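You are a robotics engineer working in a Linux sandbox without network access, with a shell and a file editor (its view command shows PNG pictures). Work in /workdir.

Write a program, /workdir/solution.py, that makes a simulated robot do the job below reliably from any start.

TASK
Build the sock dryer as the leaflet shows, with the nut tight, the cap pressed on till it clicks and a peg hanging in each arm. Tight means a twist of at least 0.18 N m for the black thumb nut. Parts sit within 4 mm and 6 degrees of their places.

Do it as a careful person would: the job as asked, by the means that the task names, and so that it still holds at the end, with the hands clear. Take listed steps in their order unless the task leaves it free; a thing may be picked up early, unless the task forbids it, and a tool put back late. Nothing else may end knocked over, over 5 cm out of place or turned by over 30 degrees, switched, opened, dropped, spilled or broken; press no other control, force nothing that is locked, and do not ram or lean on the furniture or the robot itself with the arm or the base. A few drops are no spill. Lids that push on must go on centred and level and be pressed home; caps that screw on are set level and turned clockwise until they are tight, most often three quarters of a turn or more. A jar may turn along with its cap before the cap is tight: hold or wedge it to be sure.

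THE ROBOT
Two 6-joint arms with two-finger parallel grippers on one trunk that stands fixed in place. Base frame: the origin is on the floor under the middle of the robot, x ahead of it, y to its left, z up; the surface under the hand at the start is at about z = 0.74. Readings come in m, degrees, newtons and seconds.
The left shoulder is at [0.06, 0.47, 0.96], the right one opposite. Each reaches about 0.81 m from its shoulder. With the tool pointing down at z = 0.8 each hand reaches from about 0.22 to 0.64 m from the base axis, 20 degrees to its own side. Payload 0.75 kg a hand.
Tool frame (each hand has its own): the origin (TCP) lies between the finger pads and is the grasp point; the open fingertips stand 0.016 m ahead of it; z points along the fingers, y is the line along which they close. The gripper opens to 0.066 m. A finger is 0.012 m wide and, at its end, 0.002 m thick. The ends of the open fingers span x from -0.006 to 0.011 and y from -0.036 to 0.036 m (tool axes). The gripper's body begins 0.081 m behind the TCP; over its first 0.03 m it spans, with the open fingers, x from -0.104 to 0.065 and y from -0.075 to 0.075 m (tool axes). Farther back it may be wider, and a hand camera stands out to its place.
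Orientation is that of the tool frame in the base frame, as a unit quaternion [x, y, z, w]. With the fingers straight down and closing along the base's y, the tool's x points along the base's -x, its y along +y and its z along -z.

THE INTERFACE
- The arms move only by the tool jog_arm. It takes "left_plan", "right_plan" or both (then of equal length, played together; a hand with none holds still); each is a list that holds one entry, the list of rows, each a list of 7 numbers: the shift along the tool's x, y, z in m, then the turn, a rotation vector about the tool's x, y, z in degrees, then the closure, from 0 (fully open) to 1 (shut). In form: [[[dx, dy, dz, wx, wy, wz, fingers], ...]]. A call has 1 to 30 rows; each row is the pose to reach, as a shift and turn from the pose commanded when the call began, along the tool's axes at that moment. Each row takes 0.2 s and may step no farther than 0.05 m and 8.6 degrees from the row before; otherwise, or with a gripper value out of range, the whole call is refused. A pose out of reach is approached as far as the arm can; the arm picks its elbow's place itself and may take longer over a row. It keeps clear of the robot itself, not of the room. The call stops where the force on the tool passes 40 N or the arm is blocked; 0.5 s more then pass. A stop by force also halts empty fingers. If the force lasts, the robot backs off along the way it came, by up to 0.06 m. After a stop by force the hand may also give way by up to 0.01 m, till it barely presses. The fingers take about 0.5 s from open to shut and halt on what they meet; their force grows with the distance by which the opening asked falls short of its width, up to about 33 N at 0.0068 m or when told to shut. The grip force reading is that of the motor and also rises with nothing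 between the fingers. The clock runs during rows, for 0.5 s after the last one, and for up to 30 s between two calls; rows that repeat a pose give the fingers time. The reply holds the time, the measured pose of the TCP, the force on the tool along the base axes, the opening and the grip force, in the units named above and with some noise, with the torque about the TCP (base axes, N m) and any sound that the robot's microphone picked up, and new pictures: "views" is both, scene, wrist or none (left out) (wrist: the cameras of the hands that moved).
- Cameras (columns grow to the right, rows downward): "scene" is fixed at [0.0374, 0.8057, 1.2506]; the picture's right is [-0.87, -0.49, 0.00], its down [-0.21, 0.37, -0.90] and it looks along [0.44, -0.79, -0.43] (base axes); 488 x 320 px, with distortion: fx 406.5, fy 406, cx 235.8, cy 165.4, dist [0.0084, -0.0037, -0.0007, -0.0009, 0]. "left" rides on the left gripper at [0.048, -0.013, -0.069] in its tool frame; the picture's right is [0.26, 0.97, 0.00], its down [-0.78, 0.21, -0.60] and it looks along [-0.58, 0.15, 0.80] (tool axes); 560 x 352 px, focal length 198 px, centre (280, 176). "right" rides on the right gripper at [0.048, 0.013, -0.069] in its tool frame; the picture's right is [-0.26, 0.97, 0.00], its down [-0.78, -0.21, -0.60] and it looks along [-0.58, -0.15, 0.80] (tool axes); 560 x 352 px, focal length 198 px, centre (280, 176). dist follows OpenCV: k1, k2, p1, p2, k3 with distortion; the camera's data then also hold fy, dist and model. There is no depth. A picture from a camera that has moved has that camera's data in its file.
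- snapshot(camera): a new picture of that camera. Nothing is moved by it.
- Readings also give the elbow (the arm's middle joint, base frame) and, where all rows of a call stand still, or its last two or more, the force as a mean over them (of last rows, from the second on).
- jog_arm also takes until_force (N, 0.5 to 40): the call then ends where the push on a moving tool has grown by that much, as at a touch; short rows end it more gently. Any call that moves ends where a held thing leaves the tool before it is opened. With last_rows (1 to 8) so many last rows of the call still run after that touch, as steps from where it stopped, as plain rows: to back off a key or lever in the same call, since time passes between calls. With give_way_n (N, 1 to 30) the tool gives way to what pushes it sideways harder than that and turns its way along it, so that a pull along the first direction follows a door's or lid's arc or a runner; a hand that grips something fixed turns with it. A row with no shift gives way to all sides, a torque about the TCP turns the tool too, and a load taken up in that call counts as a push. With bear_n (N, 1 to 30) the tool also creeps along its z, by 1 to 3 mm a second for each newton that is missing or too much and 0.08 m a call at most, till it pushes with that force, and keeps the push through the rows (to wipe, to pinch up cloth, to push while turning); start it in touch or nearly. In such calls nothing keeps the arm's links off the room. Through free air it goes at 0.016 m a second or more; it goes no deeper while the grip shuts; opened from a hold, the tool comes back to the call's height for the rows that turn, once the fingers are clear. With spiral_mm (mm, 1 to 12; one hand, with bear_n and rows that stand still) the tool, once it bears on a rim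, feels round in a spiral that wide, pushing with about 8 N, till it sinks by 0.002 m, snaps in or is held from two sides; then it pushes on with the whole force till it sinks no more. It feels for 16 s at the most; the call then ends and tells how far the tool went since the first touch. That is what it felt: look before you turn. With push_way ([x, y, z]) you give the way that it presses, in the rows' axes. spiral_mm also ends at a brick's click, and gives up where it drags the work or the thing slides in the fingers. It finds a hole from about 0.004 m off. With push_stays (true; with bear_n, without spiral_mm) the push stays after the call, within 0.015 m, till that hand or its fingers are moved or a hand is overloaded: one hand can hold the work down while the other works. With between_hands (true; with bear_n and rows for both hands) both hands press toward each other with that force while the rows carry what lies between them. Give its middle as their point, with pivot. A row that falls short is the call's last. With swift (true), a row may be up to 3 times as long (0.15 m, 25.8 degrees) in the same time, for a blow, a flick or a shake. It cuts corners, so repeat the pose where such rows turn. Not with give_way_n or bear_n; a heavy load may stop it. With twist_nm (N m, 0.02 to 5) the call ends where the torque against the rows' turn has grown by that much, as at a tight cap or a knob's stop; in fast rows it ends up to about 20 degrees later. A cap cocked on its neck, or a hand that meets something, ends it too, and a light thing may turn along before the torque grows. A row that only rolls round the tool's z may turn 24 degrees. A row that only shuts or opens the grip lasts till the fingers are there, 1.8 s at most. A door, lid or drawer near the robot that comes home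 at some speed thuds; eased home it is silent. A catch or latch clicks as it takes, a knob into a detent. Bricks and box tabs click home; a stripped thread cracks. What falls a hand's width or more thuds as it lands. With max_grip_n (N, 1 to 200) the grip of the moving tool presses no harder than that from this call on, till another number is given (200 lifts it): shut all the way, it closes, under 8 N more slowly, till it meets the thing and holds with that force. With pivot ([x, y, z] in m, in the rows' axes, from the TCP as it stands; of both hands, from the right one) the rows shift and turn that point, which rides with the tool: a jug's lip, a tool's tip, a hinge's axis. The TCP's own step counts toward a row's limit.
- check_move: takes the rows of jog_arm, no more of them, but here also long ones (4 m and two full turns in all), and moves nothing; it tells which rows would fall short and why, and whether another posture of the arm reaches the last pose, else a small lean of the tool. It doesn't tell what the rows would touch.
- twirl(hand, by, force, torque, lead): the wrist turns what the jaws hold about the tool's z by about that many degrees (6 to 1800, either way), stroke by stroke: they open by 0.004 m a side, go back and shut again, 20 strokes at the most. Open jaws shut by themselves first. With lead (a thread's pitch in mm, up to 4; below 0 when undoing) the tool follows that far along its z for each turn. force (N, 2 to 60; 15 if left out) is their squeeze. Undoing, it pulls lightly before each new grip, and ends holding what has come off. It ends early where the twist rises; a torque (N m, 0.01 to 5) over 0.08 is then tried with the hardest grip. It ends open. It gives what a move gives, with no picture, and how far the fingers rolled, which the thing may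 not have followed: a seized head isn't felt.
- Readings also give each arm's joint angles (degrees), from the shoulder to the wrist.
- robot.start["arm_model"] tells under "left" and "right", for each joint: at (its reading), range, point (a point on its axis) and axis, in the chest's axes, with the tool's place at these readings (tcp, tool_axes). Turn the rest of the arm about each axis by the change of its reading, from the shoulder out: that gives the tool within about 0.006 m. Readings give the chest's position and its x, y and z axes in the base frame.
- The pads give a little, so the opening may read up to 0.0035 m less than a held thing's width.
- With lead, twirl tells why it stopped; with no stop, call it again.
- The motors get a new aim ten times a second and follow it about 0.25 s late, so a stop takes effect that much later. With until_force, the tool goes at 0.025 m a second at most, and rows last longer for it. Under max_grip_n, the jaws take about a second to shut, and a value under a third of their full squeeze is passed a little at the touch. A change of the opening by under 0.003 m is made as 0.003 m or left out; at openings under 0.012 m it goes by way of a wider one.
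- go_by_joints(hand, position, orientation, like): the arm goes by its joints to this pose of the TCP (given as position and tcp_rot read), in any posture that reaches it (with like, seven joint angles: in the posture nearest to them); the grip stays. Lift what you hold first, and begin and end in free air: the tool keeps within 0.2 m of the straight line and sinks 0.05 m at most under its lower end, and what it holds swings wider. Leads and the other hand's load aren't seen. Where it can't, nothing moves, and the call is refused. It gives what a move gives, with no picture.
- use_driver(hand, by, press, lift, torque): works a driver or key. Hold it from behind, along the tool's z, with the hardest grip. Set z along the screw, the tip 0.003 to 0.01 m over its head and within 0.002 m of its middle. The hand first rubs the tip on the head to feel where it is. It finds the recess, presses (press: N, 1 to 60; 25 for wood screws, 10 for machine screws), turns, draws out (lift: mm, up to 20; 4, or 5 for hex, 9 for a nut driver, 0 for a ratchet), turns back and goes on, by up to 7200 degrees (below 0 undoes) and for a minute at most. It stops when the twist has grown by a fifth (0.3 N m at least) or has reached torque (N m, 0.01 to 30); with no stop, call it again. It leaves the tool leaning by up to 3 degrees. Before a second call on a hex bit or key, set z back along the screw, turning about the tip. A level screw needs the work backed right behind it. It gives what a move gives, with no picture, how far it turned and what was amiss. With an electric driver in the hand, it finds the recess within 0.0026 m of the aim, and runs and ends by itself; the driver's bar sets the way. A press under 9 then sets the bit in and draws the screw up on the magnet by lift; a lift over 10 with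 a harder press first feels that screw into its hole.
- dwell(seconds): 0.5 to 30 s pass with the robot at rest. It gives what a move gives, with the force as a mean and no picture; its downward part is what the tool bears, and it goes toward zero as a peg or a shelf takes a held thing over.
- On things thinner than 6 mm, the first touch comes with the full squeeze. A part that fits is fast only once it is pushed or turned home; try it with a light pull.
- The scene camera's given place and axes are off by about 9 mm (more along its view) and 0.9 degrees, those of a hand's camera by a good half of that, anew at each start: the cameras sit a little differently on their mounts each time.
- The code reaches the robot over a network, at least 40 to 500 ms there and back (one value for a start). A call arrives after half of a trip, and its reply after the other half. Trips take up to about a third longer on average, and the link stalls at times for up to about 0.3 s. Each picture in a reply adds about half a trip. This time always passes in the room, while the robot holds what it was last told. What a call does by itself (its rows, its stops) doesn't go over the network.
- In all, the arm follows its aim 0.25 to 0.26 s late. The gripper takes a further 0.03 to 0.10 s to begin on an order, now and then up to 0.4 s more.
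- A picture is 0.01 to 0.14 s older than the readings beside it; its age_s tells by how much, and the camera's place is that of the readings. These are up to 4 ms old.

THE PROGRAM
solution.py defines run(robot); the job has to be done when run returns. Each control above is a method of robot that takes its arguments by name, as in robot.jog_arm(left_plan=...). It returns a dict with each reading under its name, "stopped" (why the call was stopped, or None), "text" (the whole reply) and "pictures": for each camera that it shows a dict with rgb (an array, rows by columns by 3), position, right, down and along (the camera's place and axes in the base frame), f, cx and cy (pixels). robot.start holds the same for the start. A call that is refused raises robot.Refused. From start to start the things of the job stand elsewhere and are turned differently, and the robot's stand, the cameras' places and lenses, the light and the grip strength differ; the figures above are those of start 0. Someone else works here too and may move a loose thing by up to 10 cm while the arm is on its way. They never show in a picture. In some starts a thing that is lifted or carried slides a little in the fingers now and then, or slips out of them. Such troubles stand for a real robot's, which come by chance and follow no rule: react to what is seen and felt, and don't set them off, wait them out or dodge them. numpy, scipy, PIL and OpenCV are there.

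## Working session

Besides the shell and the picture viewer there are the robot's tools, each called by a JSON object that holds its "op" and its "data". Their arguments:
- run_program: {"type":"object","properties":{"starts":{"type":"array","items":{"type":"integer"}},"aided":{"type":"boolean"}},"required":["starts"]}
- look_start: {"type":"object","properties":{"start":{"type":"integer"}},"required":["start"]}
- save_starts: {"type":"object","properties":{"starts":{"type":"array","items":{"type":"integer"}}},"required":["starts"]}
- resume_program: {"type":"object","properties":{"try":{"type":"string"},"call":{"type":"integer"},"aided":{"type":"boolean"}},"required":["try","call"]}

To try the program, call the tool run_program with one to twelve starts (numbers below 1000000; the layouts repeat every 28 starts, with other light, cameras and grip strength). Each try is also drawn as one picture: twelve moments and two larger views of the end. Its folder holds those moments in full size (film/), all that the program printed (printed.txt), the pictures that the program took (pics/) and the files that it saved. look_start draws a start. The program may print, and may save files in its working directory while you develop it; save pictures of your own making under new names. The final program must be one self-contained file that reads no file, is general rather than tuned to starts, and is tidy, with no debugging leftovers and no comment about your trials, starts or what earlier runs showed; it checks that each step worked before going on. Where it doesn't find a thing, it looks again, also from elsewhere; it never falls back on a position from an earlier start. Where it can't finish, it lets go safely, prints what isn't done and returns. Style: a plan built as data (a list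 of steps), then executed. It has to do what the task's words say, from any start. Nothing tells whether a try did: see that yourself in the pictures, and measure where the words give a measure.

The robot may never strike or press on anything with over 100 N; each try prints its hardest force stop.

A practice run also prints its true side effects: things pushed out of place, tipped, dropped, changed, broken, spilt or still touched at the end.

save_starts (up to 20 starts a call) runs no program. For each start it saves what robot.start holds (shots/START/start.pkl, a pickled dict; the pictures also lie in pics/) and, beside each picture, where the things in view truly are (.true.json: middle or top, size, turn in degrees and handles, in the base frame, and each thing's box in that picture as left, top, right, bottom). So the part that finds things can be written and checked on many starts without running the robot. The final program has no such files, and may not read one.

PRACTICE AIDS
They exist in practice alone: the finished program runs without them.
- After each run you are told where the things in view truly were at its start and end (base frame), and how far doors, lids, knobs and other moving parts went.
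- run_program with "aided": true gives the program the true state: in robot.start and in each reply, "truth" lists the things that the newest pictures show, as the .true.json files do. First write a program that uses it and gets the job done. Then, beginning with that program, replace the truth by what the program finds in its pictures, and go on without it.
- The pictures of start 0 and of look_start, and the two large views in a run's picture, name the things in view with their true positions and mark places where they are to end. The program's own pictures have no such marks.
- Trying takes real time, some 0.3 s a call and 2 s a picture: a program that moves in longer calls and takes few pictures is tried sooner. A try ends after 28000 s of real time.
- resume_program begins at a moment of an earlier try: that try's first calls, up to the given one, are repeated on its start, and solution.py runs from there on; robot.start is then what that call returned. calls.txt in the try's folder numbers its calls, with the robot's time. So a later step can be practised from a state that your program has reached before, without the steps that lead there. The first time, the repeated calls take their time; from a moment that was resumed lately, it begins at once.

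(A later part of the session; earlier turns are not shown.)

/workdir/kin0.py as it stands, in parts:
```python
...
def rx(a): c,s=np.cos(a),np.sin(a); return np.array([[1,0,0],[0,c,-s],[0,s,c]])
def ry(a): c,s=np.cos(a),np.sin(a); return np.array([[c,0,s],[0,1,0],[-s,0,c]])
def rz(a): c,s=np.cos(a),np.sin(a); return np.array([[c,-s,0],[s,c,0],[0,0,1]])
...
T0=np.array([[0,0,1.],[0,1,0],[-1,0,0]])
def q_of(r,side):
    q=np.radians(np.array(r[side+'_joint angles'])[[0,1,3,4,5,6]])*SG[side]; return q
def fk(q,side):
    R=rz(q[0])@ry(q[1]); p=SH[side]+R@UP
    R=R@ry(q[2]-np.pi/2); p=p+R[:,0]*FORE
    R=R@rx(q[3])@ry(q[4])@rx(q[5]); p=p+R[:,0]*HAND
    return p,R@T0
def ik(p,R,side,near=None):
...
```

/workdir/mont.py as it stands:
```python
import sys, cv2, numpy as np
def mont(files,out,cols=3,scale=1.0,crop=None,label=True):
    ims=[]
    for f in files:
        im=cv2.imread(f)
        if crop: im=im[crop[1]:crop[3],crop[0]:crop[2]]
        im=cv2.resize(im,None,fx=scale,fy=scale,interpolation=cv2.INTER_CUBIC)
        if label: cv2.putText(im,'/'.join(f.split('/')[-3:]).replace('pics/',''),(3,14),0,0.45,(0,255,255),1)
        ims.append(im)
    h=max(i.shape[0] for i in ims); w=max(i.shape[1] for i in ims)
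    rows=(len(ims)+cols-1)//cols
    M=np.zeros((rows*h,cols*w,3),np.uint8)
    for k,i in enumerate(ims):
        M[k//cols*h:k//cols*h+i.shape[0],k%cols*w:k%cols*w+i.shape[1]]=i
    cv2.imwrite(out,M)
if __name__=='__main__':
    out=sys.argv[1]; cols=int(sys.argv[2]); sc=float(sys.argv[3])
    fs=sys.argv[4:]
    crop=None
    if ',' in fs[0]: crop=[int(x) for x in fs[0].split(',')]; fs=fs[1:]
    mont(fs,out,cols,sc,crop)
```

```bash
cd /workdir; cat > lib1.py <<'E'
import pickle
DOWN=np.diag([-1.,1,-1])
def Rz(d): return rz(np.radians(d))
def Ry(d): return ry(np.radians(d))
def Rx(d): return rx(np.radians(d))
LOG=[]
class Hand:
    def __init__(s,robot,side):
        s.robot=robot; s.side=side; s.take(robot.start); s.cq=s.q.copy(); s.g=0.
    def take(s,r):
        s.r=r; s.p=np.array(r[s.side+'_position']); s.R=Rot.from_quat(r[s.side+'_tcp_rot']).as_matrix(); s.q=q_of(r,s.side)
    def play(s,qs,views=None,**kw):
        for i in range(0,len(qs),30):
            p0,R0=fk(s.cq,s.side); rows=[]
            for q in qs[i:i+30]:
                p,R=fk(q,s.side); rows.append([float(x) for x in [*(R0.T@(p-p0)),*Rot.from_matrix(R0.T@R).as_rotvec(degrees=True),s.g]])
            a=dict(kw)
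            if views and i+30>=len(qs): a['views']=views
            r=s.robot.jog_arm(**{s.side+'_plan':[rows]},**a)
            s.cq=qs[i:i+30][-1].copy(); s.take(r); LOG.append(dict(r,side=s.side,cq=s.cq.copy(),path=np.array(qs[i:i+30])))
            odd=[k for k in r if not k.startswith(('left_','right_','chest','time','text','stopped','pictures','truth')) and 'joints allow' not in k]
            print(s.side,'t',r['time_s'],'p',s.p,'qerr',np.degrees(s.q-s.cq).round(2),'F',r[s.side+'_contact_force'],'w',r[s.side+'_width'],r['stopped'],{k:r[k] for k in odd})
        return r
    def goq(s,q,hold=0,step=0.04,dstep=7,**kw):
        n=1
        while True:
            qs=[s.cq+(q-s.cq)*k/n for k in range(n+1)]; P=[fk(x,s.side) for x in qs]
            if all(np.linalg.norm(a[0]-b[0])<step and Rot.from_matrix(a[1].T@b[1]).magnitude()<np.radians(dstep) for a,b in zip(P,P[1:])) and np.abs(qs[1]-qs[0]).max()<np.radians(10): break
            n+=1
        return s.play(qs[1:]+[q]*hold,**kw)
    def go(s,p,R,g=None,**kw):
        if g is not None: s.g=g
        q=ik(np.array(p,float),R,s.side)
        if q is None or q[4]<np.radians(14) or abs(q[3])>np.radians(120) or abs(q[5])>np.radians(173): print('skip',p,None if q is None else np.degrees(q).round()); return
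        return s.goq(q,**kw)
def save(name='log.pkl'):
    pickle.dump(LOG,open(name,'wb'))
def look(h,P,yaw,pitch,dist,off=18,zmin=0.80):
    R=Rz(yaw)@Ry(-pitch)@DOWN
    cam=np.array([0.048,0.013 if h.side=='right' else -0.013,-0.069])
    d=np.array([-np.sin(np.radians(off)),-cam[1]*3,np.cos(np.radians(off))]); d/=np.linalg.norm(d)
    p=np.array(P)-R@(cam+d*dist)
    if p[2]<zmin: p[2]=zmin
    h.go(p,R,views='wrist',hold=2)
E
cat > ex3.py <<'E'
def run(robot):
    Rr=Hand(robot,'right'); L=Hand(robot,'left')
    LOG.append(robot.start)
    L.go([0.35,0.35,1.07],DOWN)
    Rr.go([0.36,-0.27,1.0],DOWN,views='wrist')
    nut=[0.405,-0.31,0.76]
    look(Rr,nut,0,0,0.10,off=10)
    look(Rr,[0.475,-0.25,0.76],0,0,0.11,off=10,zmin=0.84)
    look(Rr,[0.475,-0.21,0.76],60,10,0.11,zmin=0.82)
    look(Rr,[0.475,-0.28,0.76],-20,25,0.12,zmin=0.82)
    look(Rr,[0.56,-0.30,0.79],0,35,0.12,zmin=0.84)
    look(Rr,[0.56,-0.43,0.79],-10,35,0.12,zmin=0.84)
    look(Rr,[0.56,-0.43,0.82],0,0,0.11,zmin=0.86)
    look(Rr,[0.56,-0.30,0.82],0,0,0.11,zmin=0.86)
    Rr.go([0.42,-0.27,1.02],DOWN,views='wrist')
    m=[0.465,-0.07,0.95]
    look(Rr,m,30,0,0.12,off=5,zmin=1.0)
    look(Rr,m,30,30,0.11,zmin=0.98)
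    look(Rr,m,45,50,0.11,zmin=0.94)
    look(Rr,[0.465,-0.07,0.91],0,50,0.13,zmin=0.88)
    Rr.go([0.38,-0.2,0.95],Rz(30)@DOWN,views='wrist')
    rng=np.random.default_rng(0)
    for h,sg in [(Rr,-1),(L,1)]:
        h.go([0.38,0.25*sg,1.05],DOWN,views='wrist')
        for i in range(22):
            p=[rng.uniform(0.36,0.56),sg*rng.uniform(-0.03,0.40),rng.uniform(1.0,1.08)]
            R=Rz(-sg*rng.uniform(-50,110))@Ry(rng.uniform(-10,35))@Rx(rng.uniform(-25,25))@DOWN
            h.go(p,R,views='wrist',hold=2)
        h.go([0.3,0.4*sg,1.07],DOWN,views='both')
    save()
E
cat kin0.py lib1.py ex3.py > solution.py
```

```text
(no output)
```

{"op": "run_program", "data": {"starts": [0]}}

```text
start 0: the program ran to its end; ended at 117 s after 41 calls; force stops 0; side effects: none; picture: runs/006_start0/film.png
truly, at the start (base frame, m): peg dish middle [0.388, 0.349, 0.77], turned -117.0 degrees; mast sleeve middle [0.296, 0.277, 0.77], turned 25.0 degrees; mast sleeve middle [0.618, 0.274, 0.77], turned -71.0 degrees; dryer hub middle [0.339, -0.248, 0.761], turned 121.0 degrees; dryer arm middle [0.529, 0.358, 0.754], turned -111.0 degrees; hanging peg middle [0.561, -0.255, 0.789], turned -90.0 degrees; dryer arm middle [0.534, 0.279, 0.768], turned 0.0 degrees; hanging peg middle [0.561, -0.302, 0.789], turned -90.0 degrees; dryer arm middle [0.399, 0.18, 0.757], turned -171.0 degrees; hanging peg middle [0.561, -0.349, 0.789], turned -90.0 degrees; dryer arm middle [0.534, 0.187, 0.768], turned 0.0 degrees; hanging peg middle [0.561, -0.396, 0.789], turned -90.0 degrees; dryer arm middle [0.651, 0.099, 0.748], turned -77.0 degrees; hanging peg middle [0.561, -0.443, 0.789], turned -90.0 degrees; dryer arm middle [0.534, 0.095, 0.768],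 turned 0.0 degrees; hanging peg middle [0.561, -0.49, 0.789], turned -90.0 degrees
truly, at the end (base frame, m): peg dish middle [0.388, 0.349, 0.77], turned -117.0 degrees; mast sleeve middle [0.296, 0.277, 0.77], turned 25.0 degrees; mast sleeve middle [0.618, 0.274, 0.77], turned -71.0 degrees; dryer hub middle [0.339, -0.248, 0.761], turned 121.0 degrees; dryer arm middle [0.529, 0.358, 0.754], turned -111.0 degrees; hanging peg middle [0.561, -0.255, 0.789], turned -90.0 degrees; dryer arm middle [0.534, 0.279, 0.768], turned 0.0 degrees; hanging peg middle [0.561, -0.302, 0.789], turned -90.0 degrees; dryer arm middle [0.399, 0.18, 0.757], turned -171.0 degrees; hanging peg middle [0.562, -0.35, 0.789], turned -82.0 degrees; dryer arm middle [0.534, 0.187, 0.768], turned 0.0 degrees; hanging peg middle [0.561, -0.397, 0.789], turned -88.0 degrees; dryer arm middle [0.651, 0.099, 0.748], turned -77.0 degrees; hanging peg middle [0.561, -0.443, 0.789], turned -90.0 degrees; dryer arm middle [0.534, 0.095, 0.768], turned 0.0 degrees; hanging peg middle [0.561, -0.49, 0.789], turned -90.0 degrees
0845] qerr [-0.28 -2.59  2.83  0.43 -2.6  -0.62] F [-2.5, -2.4, -0.6] w 0.0659 None {}
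skip [0.537623664131836, -0.0671238542194495, 1.0099643764668227] None
right t 85.0 p [ 0.3077 -0.4042  1.0642] qerr [-2.66  0.12  1.02  1.7  -2.74 -4.16] F [2.0, -0.6, 1.2] w 0.0659 None {}
left t 86.3 p [0.3767 0.2522 1.0489] qerr [ 0.01 -0.36  0.69 -0.    0.28  0.11] F [-0.7, 1.4, -1.8] w 0.0659 None {}
skip [0.5219421551825556, 0.21100465936265994, 1.023073697154497] None
skip [0.5518155285394886, 0.1288438967694228, 1.044208920841703] None
left t 90.0 p [0.4422 0.3598 0.9999] qerr [-0.15  0.7  -0.31 -0.02  0.17 -0.38] F [3.4, -1.4, 0.9] w 0.0659 None {}
left t 92.4 p [0.3623 0.1283 1.0071] qerr [-0.03 -0.03 -0.    0.41  0.23  0.2 ] F [-2.1, 2.5, -0.7] w 0.0659 None {}
skip [0.5487602853884181, 0.024531353972336543, 1.069182263632062] None
left t 95.1 p [0.4604 0.3879 1.0577] qerr [ 0.04  0.85 -0.39 -0.41 -0.17  0.29] F [3.9, -1.3, 1.5] w 0.0659 None {}
skip [0.536261434547538, 0.18960379738376748, 1.0275436584769861] None
left t 99.3 p [0.5343 0.3217 1.0529] qerr [ 0.25  0.01 -0.02 -0.29  0.7   0.05] F [-3.8, 1.8, -1.0] w 0.0659 None {}
skip [0.5321402819095356, 0.07627309833850623, 1.0112997245520825] None
left t 102.6 p [0.441  0.3614 1.0408] qerr [ 0.19  0.81 -0.27 -0.11  0.17  0.5 ] F [3.5, -0.6, 1.1] w 0.0659 None {}
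skip [0.46468694547898404, 0.008242325305896962, 1.0785554154501367] None
skip [0.5556531427680291, 0.22364411217800875, 1.0255745309026132] None
skip [0.47553757850357187, 0.2289628458432391, 1.0769938474499505] None
left t 105.1 p [0.3944 0.1389 1.0068] qerr [-0.17 -0.24 -0.04  0.52  0.56 -0.21] F [-2.1, 1.3, -0.8] w 0.0659 None {}
skip [0.5347045262241464, 0.17308914480250495, 1.073009754691271] None
skip [0.37471258106612637, 0.0002402890347637729, 1.0695083435477857] None
skip [0.49474668754545476, 0.10674747677369317, 1.0568703890612756] None
left t 107.3 p [0.38   0.218  1.0115] qerr [ 0.07  1.09 -0.63  0.01  0.54 -0.1 ] F [0.9, -1.0, -0.3] w 0.0659 None {}
left t 110.4 p [0.3959 0.3838 1.0644] qerr [ 0.04 -0.25  0.32 -0.1  -0.21  0.15] F [-2.7, 1.2, -2.1] w 0.0659 None {}
left t 113.3 p [0.4891 0.3634 1.0059] qerr [ 0.06 -0.24  0.25 -0.19  0.32 -0.25] F [-2.4, 0.8, -0.2] w 0.0659 None {}
skip [0.5588053542419968, 0.3059119158928426, 1.038842811102367] None
skip [0.5016837513827732, 0.3093364881932128, 1.0639357103772893] None
left t 116.3 p [0.302  0.4003 1.0709] qerr [ 0.36  0.42 -0.48 -0.3   0.16  0.36] F [1.7, 0.1, 1.4] w 0.0659 None {}
```

```bash
cd /workdir; d=$(ls -d runs/* | tail -1); echo $d; ls $d/pics/*.png | wc -l; python3 mont.py v/a.png 3 1.1 $(ls $d/pics/*right.png | tail -n +3 | head -15); head -20 $d/printed.txt
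```

```text
runs/006_start0
45
left t 1.0 p [0.3516 0.3494 1.0683] qerr [ 0.08  0.63 -0.31 -0.1   0.19 -0.02] F [2.0, 0.2, 2.3] w 0.0659 None {}
right t 2.6 p [ 0.3612 -0.2685  0.9965] qerr [-0.09  0.79 -0.19  0.3  -0.    0.21] F [2.5, 2.2, -0.6] w 0.0659 None {}
right t 4.8 p [ 0.437  -0.3148  0.8041] qerr [ 0.21 -0.34 -0.48  0.7   0.42  0.01] F [-0.3, 0.1, 0.2] w 0.0659 None {}
right t 6.5 p [ 0.5023 -0.2563  0.842 ] qerr [ 0.05 -0.23  0.06  0.7   0.27 -0.15] F [-2.0, -1.2, 0.7] w 0.0659 None {}
right t 9.4 p [ 0.4857 -0.2072  0.8128] qerr [-0.09  1.03 -0.35  0.65  0.08 -0.23] F [2.4, 2.6, -1.1] w 0.0659 None {}
right t 13.0 p [ 0.4636 -0.2839  0.8143] qerr [-0.05  0.95 -0.51  0.81 -0.07 -0.45] F [2.1, 0.7, -1.3] w 0.0659 None {}
right t 14.9 p [ 0.541  -0.3078  0.8421] qerr [ 0.11 -0.52  0.32  1.18  0.17 -0.7 ] F [-1.2, -0.7, 0.8] w 0.0659 None {}
right t 16.8 p [ 0.541  -0.4314  0.8318] qerr [ 0.28  1.19 -0.5   2.31 -0.   -1.49] F [2.4, 0.2, -2.0] w 0.0659 None {}
right t 19.6 p [ 0.5723 -0.4353  0.8593] qerr [ 0.12 -0.2   0.53  0.9  -0.12 -0.48] F [-3.5, -0.3, 0.8] w 0.0659 None {}
right t 21.5 p [ 0.5719 -0.3064  0.8605] qerr [-0.02 -0.28  0.44  0.8  -0.07 -0.52] F [-4.3, -1.6, -0.1] w 0.0659 None {}
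right t 23.3 p [ 0.4225 -0.2686  1.0149] qerr [-0.25  0.78 -0.06  0.6  -0.52 -0.45] F [2.7, 1.1, 0.6] w 0.0659 None {}
skip [ 0.5017 -0.0584  1.0005] None
right t 25.8 p [ 0.4628 -0.0814  0.9897] qerr [ 0.01 -0.46  0.31  0.32  0.07 -0.08] F [-1.2, -0.9, -0.3] w 0.0659 None {}
right t 27.9 p [ 0.459  -0.0885  0.9761] qerr [-0.04  0.86 -0.22  0.61  0.29 -0.36] F [1.5, 2.2, -0.6] w 0.0659 None {}
right t 31.1 p [ 0.4282 -0.0792  0.9528] qerr [-0.14 -0.41  0.22  0.2  -0.06  0.05] F [-1.1, -2.3, -0.6] w 0.0659 None {}
right t 34.0 p [ 0.3819 -0.1989  0.9439] qerr [-0.06  0.88 -0.02  0.1  -0.56 -0.06] F [2.6, 1.8, -0.5] w 0.0659 None {}
right t 35.6 p [ 0.3794 -0.2492  1.0418] qerr [-0.11  0.54  0.89  0.5  -0.62 -0.61] F [0.5, 0.6, -1.5] w 0.0659 None {}
right t 38.7 p [ 0.4849 -0.0864  1.0048] qerr [ 0.07 -0.55  0.7   0.06 -0.08 -0.36] F [-2.4, -1.7, -1.2] w 0.0659 None {}
right t 45.0 p [ 0.4832 -0.2829  1.0374] qerr [-0.27  0.84 -0.19  0.56 -0.17  0.12] F [2.6, 2.0, 0.7] w 0.0659 None {}
skip [0.5314808553175139, 0.015558202618650326, 1.0583724357143955] None
```

View /workdir/v/a.png

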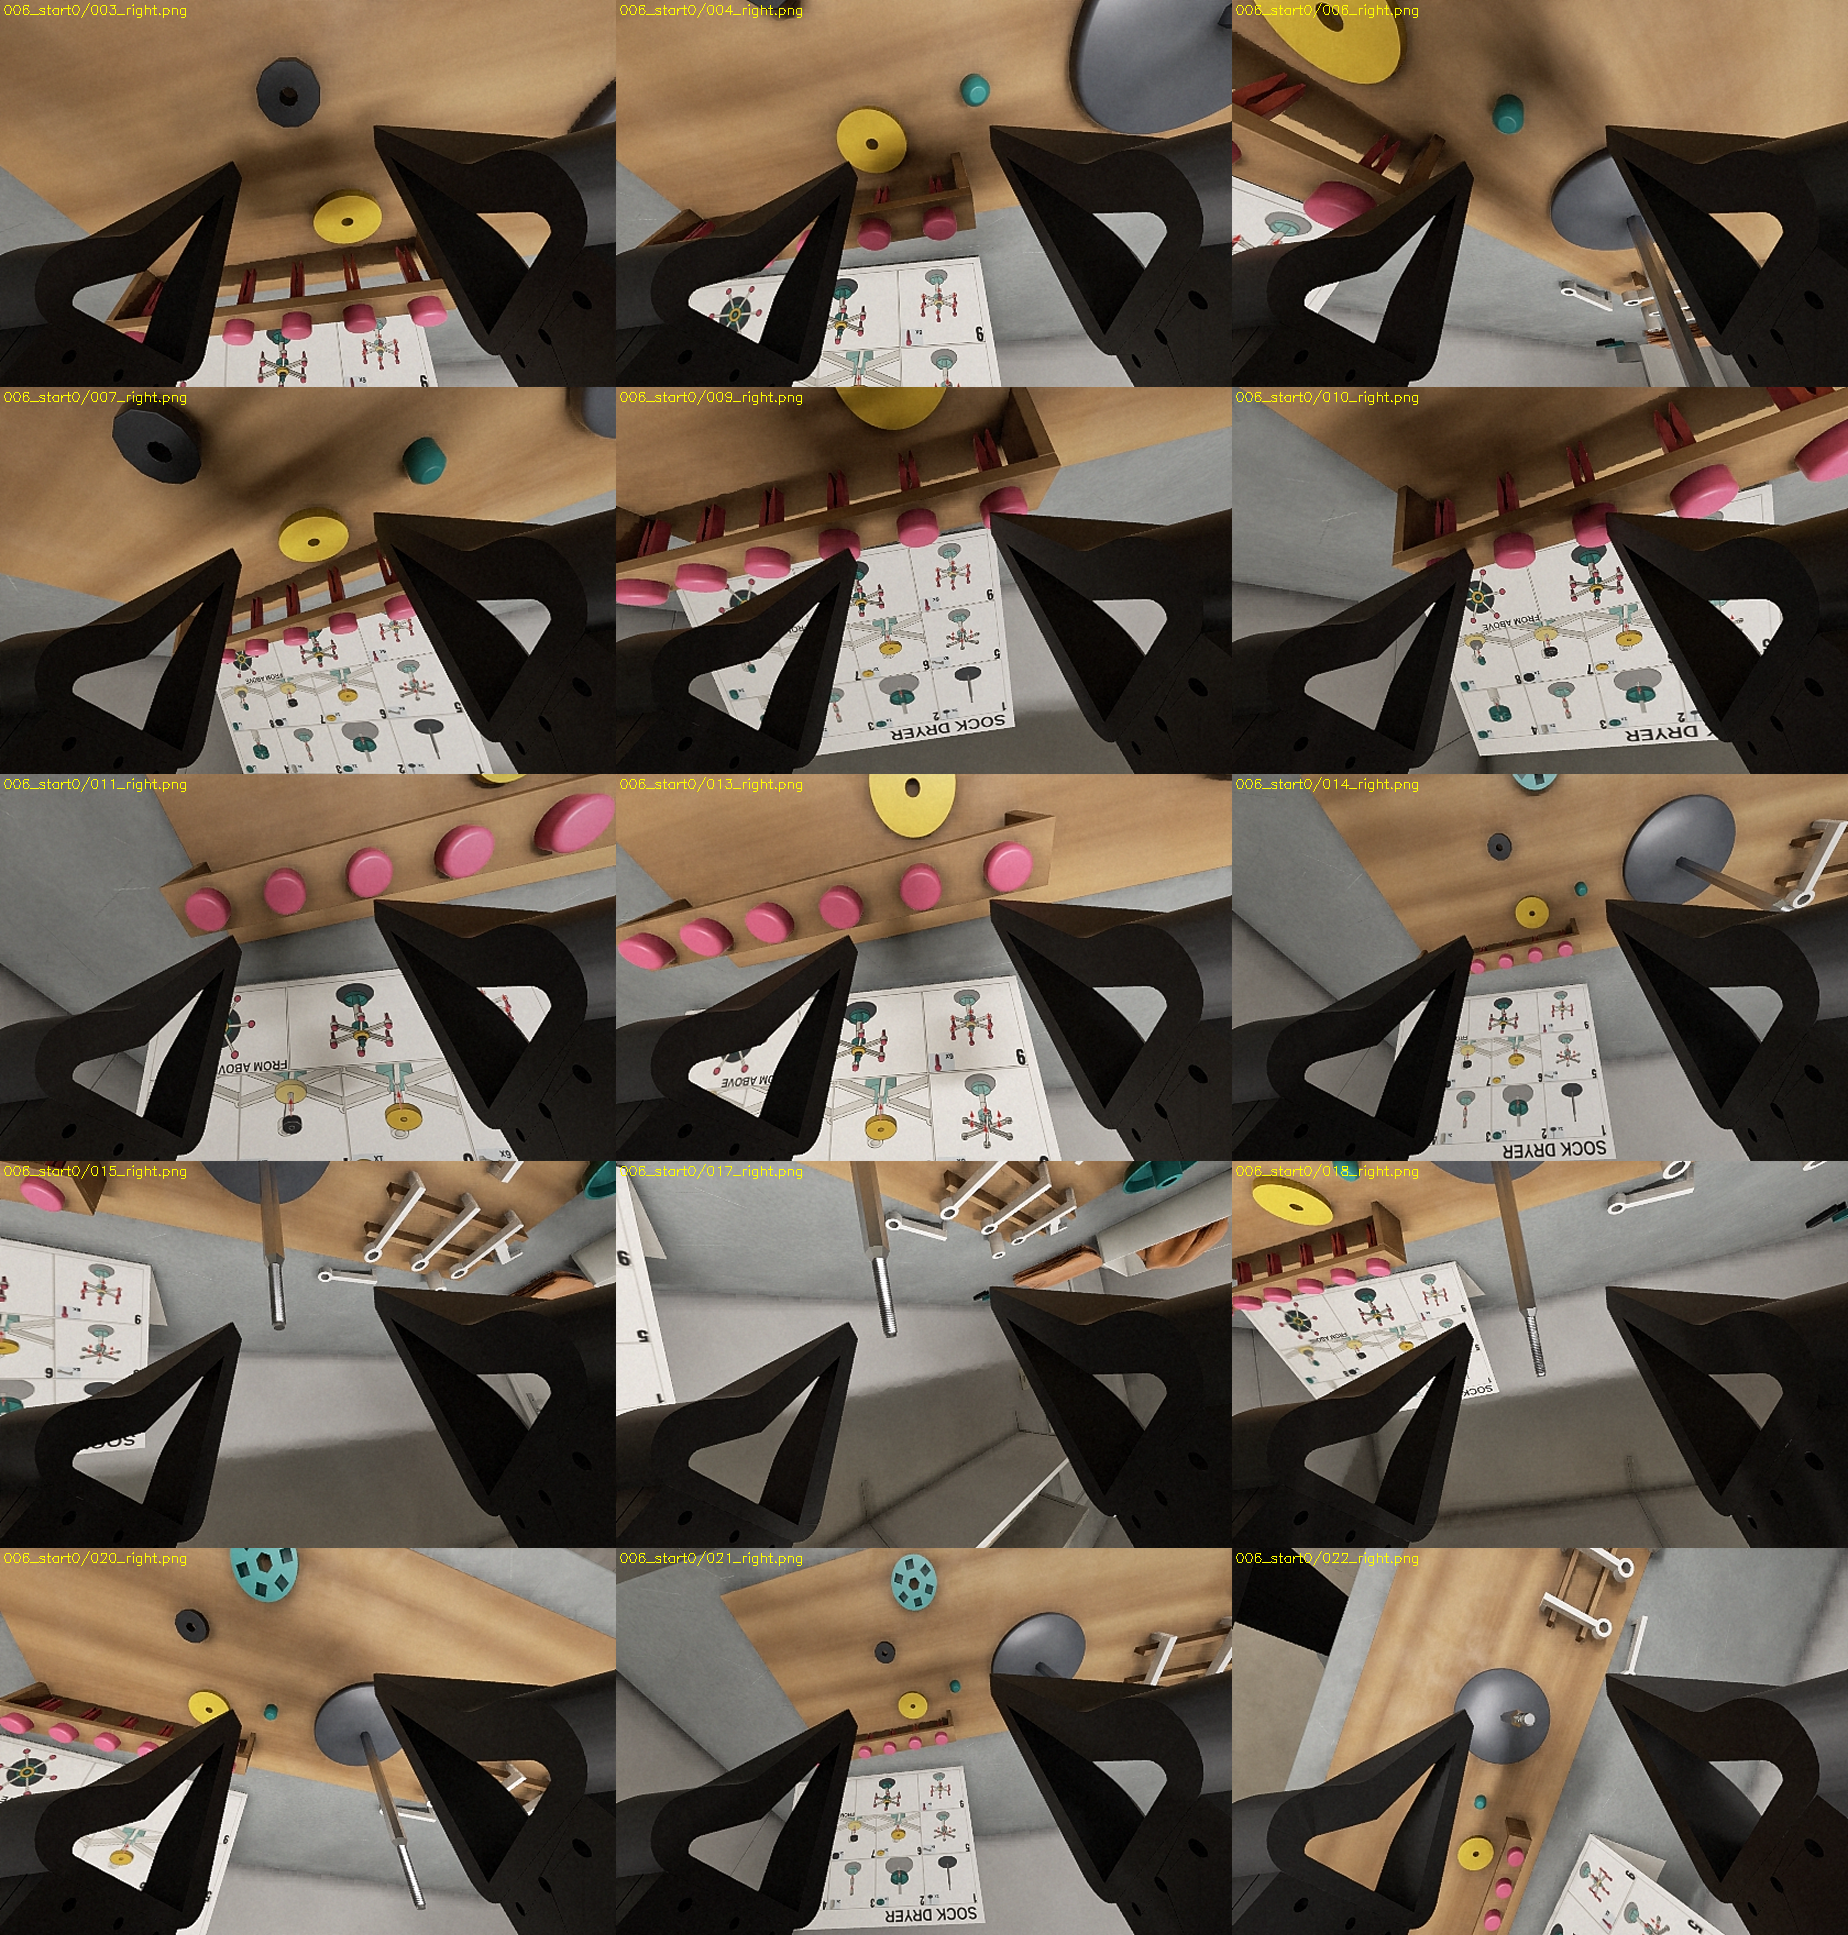

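```bash
cd /workdir; sed -n 20,42p runs/006_start0/printed.txt | grep -v skip | cut -c1-330; python3 -c "
import cv2,numpy as np
fs=[('005_start0/pics/003_right.png',(180,0,420,150)),('006_start0/pics/017_right.png',(170,20,350,190)),('006_start0/pics/009_right.png',(180,10,440,160)),('005_start0/pics/035_left.png',(200,0,500,190)),('005_start0/pics/024_left.png',(170,0,390,150)),('006_start0/pics/007_right.png',(80,0,440,170))]
M=np.zeros((1500,1800,3),np.uint8)
for k,(f,b) in enumerate(fs):
    im=cv2.imread('runs/'+f)[b[1]:b[3],b[0]:b[2]]; s=min(900/im.shape[1],500/im.shape[0])
    im=cv2.resize(im,None,fx=s,fy=s,interpolation=cv2.INTER_LANCZOS4)[:500,:900]
    M[k//2*500:k//2*500+im.shape[0],k%2*900:k%2*900+im.shape[1]]=im
cv2.imwrite('v/a.png',M)"
```

```text
right t 50.7 p [ 0.4184 -0.1532  1.0043] qerr [-0.   -0.59  0.59 -0.08 -0.09 -0.25] F [-2.7, -1.7, -0.3] w 0.0659 None {}
right t 53.3 p [ 0.4584 -0.3523  1.0633] qerr [-0.45  0.81  1.    1.05 -0.64  0.02] F [0.7, 0.4, -0.9] w 0.0659 None {}
right t 54.8 p [ 0.3868 -0.3301  1.056 ] qerr [-0.97  0.57 -0.39 -0.06 -2.22 -2.39] F [3.9, 1.1, 0.5] w 0.0659 None {'right hand out of reach, approached as far as the arm can': 'row 4 (row 4: joint 5 at its end (1 is at the shoulder); short by 0.007 m and 2.0 degrees)'}
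right t 58.6 p [ 0.4259 -0.0352  1.0464] qerr [ 0.   -3.71  5.16  0.24 -3.71  0.3 ] F [-1.8, -2.1, -1.1] w 0.0659 None {}
right t 63.7 p [ 0.4089 -0.375   1.0236] qerr [-1.03  1.92 -0.41  2.26 -0.61 -3.7 ] F [2.4, 1.2, 0.2] w 0.0659 None {}
right t 66.4 p [ 0.4545 -0.3817  1.0388] qerr [-0.84  0.74 -0.73  1.34 -0.67 -2.11] F [-3.4, -0.2, -0.1] w 0.0659 None {}
right t 70.1 p [ 0.4487 -0.2874  1.0494] qerr [-1.1   0.72  0.36  1.19 -1.19 -2.14] F [0.3, -0.1, -1.2] w 0.0659 None {}
right t 72.3 p [ 0.3984 -0.3902  1.0659] qerr [-2.1   0.24  0.53  1.98 -3.03 -2.45] F [2.3, 1.1, 1.8] w 0.0659 None {}
right t 75.6 p [ 0.5278 -0.3654  1.0232] qerr [-0.44  1.59 -3.3   1.52  0.48 -1.51] F [-4.6, -1.0, -1.2] w 0.0659 None {}
right t 79.0 p [ 0.3765 -0.2859  1.0435] qerr [-0.86  0.74 -0.35  0.23 -1.38 -2.9 ] F [2.8, 0.8, 0.7] w 0.0659 None {}
right t 82.7 p [ 0.4291 -0.1578  1.0845] qerr [-0.28 -2.59  2.83  0.43 -2.6  -0.62] F [-2.5, -2.4, -0.6] w 0.0659 None {}
right t 85.0 p [ 0.3077 -0.4042  1.0642] qerr [-2.66  0.12  1.02  1.7  -2.74 -4.16] F [2.0, -0.6, 1.2] w 0.0659 None {}
left t 86.3 p [0.3767 0.2522 1.0489] qerr [ 0.01 -0.36  0.69 -0.    0.28  0.11] F [-0.7, 1.4, -1.8] w 0.0659 None {}
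```

View /workdir/v/a.png

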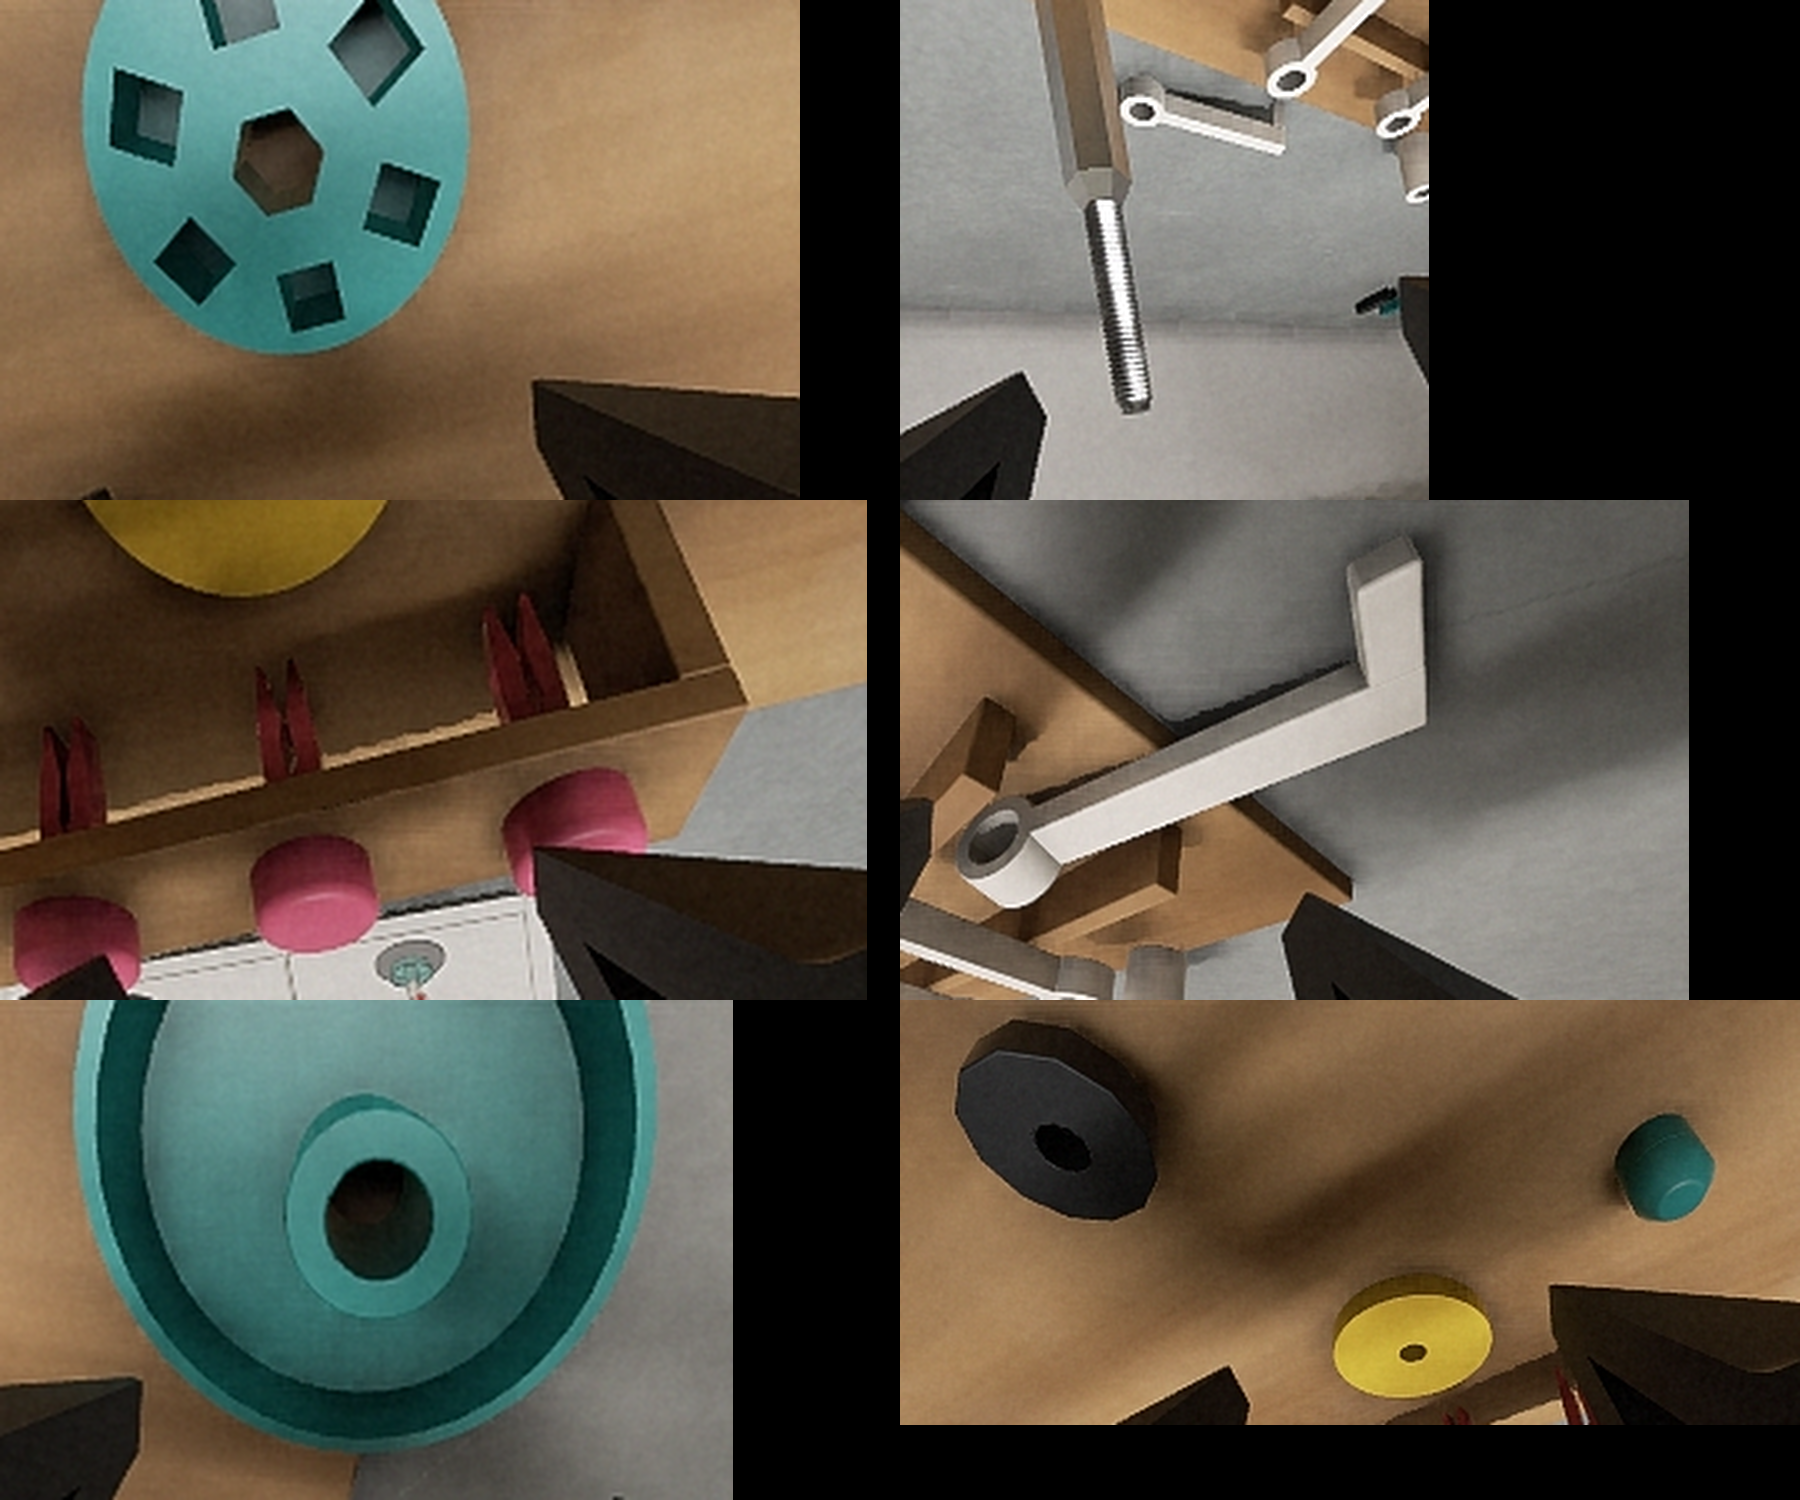

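```bash
cd /workdir; cat > geo0.py <<'E'
import numpy as np, cv2, pickle
from kin0 import *
def pose(p=(0,0,0),R=None):
    T=np.eye(4); T[:3,3]=p
    if R is not None: T[:3,:3]=R
    return T
def exp6(x): return pose(x[:3],Rot.from_rotvec(x[3:6]).as_matrix())
def ap(T,P): return P@T[:3,:3].T+T[:3,3]
def ngon(r,n,c=(0,0),a0=0.):
    a=a0+np.arange(n)*2*np.pi/n; return np.c_[c[0]+r*np.cos(a),c[1]+r*np.sin(a)]
def rect(x0,x1,y0,y1): return np.array([[x0,y0],[x1,y0],[x1,y1],[x0,y1]],float)
class Shape:
    def __init__(s): s.E=[]; s.solids=[]
    def line(s,a,b,n1,n2,k,smooth=0):
        a=np.array(a,float);b=np.array(b,float); t=(b-a)/np.linalg.norm(b-a)
        for u in (np.arange(k)+.5)/k: s.E.append([*(a+(b-a)*u),*t,*n1,*n2,smooth])
    def outline(s,poly,z,up,k,hole=False):
        n=len(poly); rnd=n>12
        for i in range(n):
            a,b=poly[i],poly[(i+1)%n]; d=(b-a)/np.linalg.norm(b-a); o=(d[1],-d[0],0)
            if rnd:
                d=poly[(i+1)%n]-poly[i-1]; d=d/np.linalg.norm(d); o=(d[1],-d[0],0)
                s.E.append([*a,z,*d,0,0,0,up,*((0,0,up) if hole else o),0])
            else: s.line((*a,z),(*b,z),(0,0,up),(0,0,up) if hole else o,k[i%len(k)] if np.ndim(k) else k)
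    def prism(s,poly,z0,z1,k=3,kz=3,top=True,bottom=True,side=True,solid=True):
        n=len(poly); d=np.roll(poly,-1,0)-poly; o=np.c_[d[:,1],-d[:,0],np.zeros(n)]; o/=np.linalg.norm(o,axis=1)[:,None]
        if top: s.outline(poly,z1,1,k)
        if bottom: s.outline(poly,z0,-1,k)
        if side:
            for i in range(n): s.line((*poly[i],z0),(*poly[i],z1),o[i-1],o[i],kz,int(n>=12))
        if solid:
            j=slice(None,None,max(1,n//12)); A=np.vstack([o[j],[[0,0,1],[0,0,-1]]]); b=np.r_[(o[j,:2]*poly[j]).sum(1)*1.0,z1,-z0]
            if n>12: b[:-2]-=np.linalg.norm(poly[0]-poly.mean(0))*0.035
            s.solids.append((A,b))
        return s
    def done(s): s.E=np.array(s.E); return s
def visible(E,C,solids):
    v=C-E[:,:3]; f1=(v*E[:,6:9]).sum(1)>0; f2=(v*E[:,9:12]).sum(1)>0
    ok=np.where(E[:,12]>0,f1!=f2,f1|f2); i=np.flatnonzero(ok)
    P=E[i,:3]; V=v[i]; hid=np.zeros(len(i),bool)
    for A,b in solids:
        num=(b-0.0004)-P@A.T; den=V@A.T; den[np.abs(den)<1e-9]=1e-9; t=num/den
        hid|=np.maximum(np.where(den<0,t,-9).max(1),0)<np.minimum(np.where(den>0,t,9).min(1),1)
    ok[i[hid]]=False
    return ok
def placed(sh,T):
    E=sh.E.copy(); R=T[:3,:3]; E[:,:3]=ap(T,E[:,:3])
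    for j in (3,6,9): E[:,j:j+3]=E[:,j:j+3]@R.T
    return E,[(A@R.T,b+A@R.T@T[:3,3]) for A,b in sh.solids]
class View:
    def __init__(s,r,side):
        c=r['pictures'][side]; s.side=side; s.rgb=c['rgb']; s.f=c['f']; s.c=np.array([c['cx'],c['cy']])
        M=np.c_[c['right'],c['down'],c['along']]; s.T0=pose(c['position'],Rot.from_matrix(M).as_matrix()); s.T=s.T0.copy()
        s.q=q_of(r,side); s.w=r[side+'_width']
        s.img=cv2.GaussianBlur(np.sqrt(s.rgb.astype(np.float32)+10)*16,(0,0),0.6)
    def proj(s,P,T=None):
        T=s.T if T is None else T
        X=(P-T[:3,3])@T[:3,:3]; return X[:,:2]/np.maximum(X[:,2:],1e-3)*s.f+s.c,X[:,2]
    def ray(s,uv): return np.c_[(np.atleast_2d(uv)-s.c)/s.f,np.ones(len(np.atleast_2d(uv)))]@s.T[:3,:3].T
    def ground(s,uv,z):
        d=s.ray(uv); return s.T[:3,3]+d*((z-s.T[2,3])/d[:,2])[:,None]
    def find(s,E,sig,mask=None):
        uv,z=s.proj(E[:,:3]); t=s.proj(E[:,:3]+E[:,3:6]*1e-4)[0]-uv; t/=np.linalg.norm(t,axis=1)[:,None]+1e-12; n=np.c_[-t[:,1],t[:,0]]
        h,w=s.rgb.shape[:2]; ok=(z>0.02)&(uv[:,0]>2)&(uv[:,0]<w-3)&(uv[:,1]>2)&(uv[:,1]<h-3)
        if mask is not None: ok[ok]=~mask[uv[ok,1].astype(int),uv[ok,0].astype(int)]
        i=np.flatnonzero(ok)
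        if not len(i): return i,uv[i],n[i],np.zeros(0)
        uv,n,t=uv[i],n[i],t[i]; K=int(sig*2.5*2)+3; d=np.arange(-K,K+1)*0.5
        I=0
        for a in (-1,0,1):
            m=(uv[:,None]+d[None,:,None]*n[:,None]+a*t[:,None]).astype(np.float32)
            I=I+cv2.remap(s.img,m[...,0],m[...,1],cv2.INTER_CUBIC,borderMode=cv2.BORDER_REPLICATE)/3
        G=np.linalg.norm(I[:,2:]-I[:,:-2],axis=2); d=d[1:-1]
        pk=(G[:,1:-1]>=G[:,2:])&(G[:,1:-1]>G[:,:-2]); S=pk*np.minimum(G[:,1:-1],40)*np.exp(-d[1:-1]**2/2/sig**2)
        j=S.argmax(1)+1; a=np.arange(len(j)); g0,g1,g2=G[a,j-1],G[a,j],G[a,j+1]
        off=d[j]+0.25*(g0-g2)/np.minimum(g0-2*g1+g2,-1e-6)
        wt=np.clip((g1-5)/15,0,1)*(S.max(1)>0)
        k=wt>0
        return i[k],(uv+off[:,None]*n)[k],n[k],wt[k]
def draw(v,E,solids,sc=3,col=(0,255,0),im=None):
    if im is None: im=cv2.resize(v.rgb[...,::-1],None,fx=sc,fy=sc,interpolation=cv2.INTER_CUBIC)
    ok=visible(E,v.T[:3,3],solids); uv,z=v.proj(E[ok,:3])
    for p in uv[z>0.02]:
        if np.abs(p).max()<2000: cv2.circle(im,tuple(np.round((p+.5)*sc-.5).astype(int)),1,col,-1)
    return im
def load(run):
    L=pickle.load(open(f'runs/{run}/log.pkl','rb')); V=[]
    for r in L:
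        for s in ('left','right'):
            if s in r.get('pictures',{}): V.append(View(r,s))
    return V
E
cat > t1.py <<'E'
from geo0 import *
V=load('006_start0')
for i,v in enumerate(V): print(i,v.side,v.T[:3,3])
def gr(i,uv,z): print(i,uv,z,V[i].ground(np.array(uv,float)/1.1,z))
cv2.imwrite('v/a.png',np.vstack([cv2.resize(V[i].rgb[...,::-1],None,fx=3,fy=3,interpolation=cv2.INTER_CUBIC) for i in (2,-2)]))
E
python3 t1.py
```

```text
0 left [0.3175 0.2877 1.1368]
1 right [ 0.2918 -0.0835  1.0396]
2 right [ 0.3144 -0.2563  1.0651]
3 right [ 0.3899 -0.3035  0.8722]
4 right [ 0.4551 -0.245   0.9105]
5 right [ 0.4463 -0.253   0.8723]
6 right [ 0.4005 -0.2476  0.8564]
7 right [ 0.4628 -0.2959  0.8707]
8 right [ 0.4664 -0.4065  0.8617]
9 right [ 0.525  -0.4246  0.9279]
10 right [ 0.5246 -0.2959  0.9291]
11 right [ 0.3756 -0.2573  1.0835]
12 right [ 0.3911 -0.1094  1.0249]
13 right [ 0.3912 -0.1394  0.9844]
14 right [ 0.3446 -0.0672  0.9596]
15 right [ 0.3345 -0.2125  1.0124]
16 right [ 0.333  -0.2377  1.1106]
17 right [ 0.468  -0.0873  1.0869]
18 right [ 0.4469 -0.307   1.1095]
19 right [ 0.4024 -0.1404  1.0856]
20 right [ 0.4301 -0.3341  1.1403]
21 right [ 0.3804 -0.2942  1.1315]
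22 right [ 0.3783 -0.0768  1.1025]
23 right [ 0.3807 -0.3782  1.1027]
24 right [ 0.4357 -0.4101  1.1158]
25 right [ 0.46   -0.3427  1.1126]
26 right [ 0.3653 -0.4237  1.1361]
27 right [ 0.507  -0.4014  1.0966]
28 right [ 0.388  -0.2452  1.116 ]
29 right [ 0.3747 -0.1696  1.1482]
30 right [ 0.2586 -0.3962  1.1318]
31 left [0.3297 0.2395 1.1185]
32 left [0.4058 0.3925 1.0695]
33 left [0.316  0.1505 1.0747]
34 left [0.416  0.3544 1.1214]
35 left [0.5103 0.3347 1.1333]
36 left [0.3962 0.3846 1.1089]
37 left [0.3665 0.186  1.0719]
38 left [0.335  0.2438 1.0787]
39 left [0.3763 0.3734 1.146 ]
40 left [0.4832 0.4018 1.0818]
41 left [0.2546 0.3882 1.1402]
```

```bash
cd /workdir; python3 mont.py v/a.png 3 1.1 runs/006_start0/pics/002_right.png $(ls runs/006_start0/pics/*left.png | tail -n 11)
```

```text
(no output)
```

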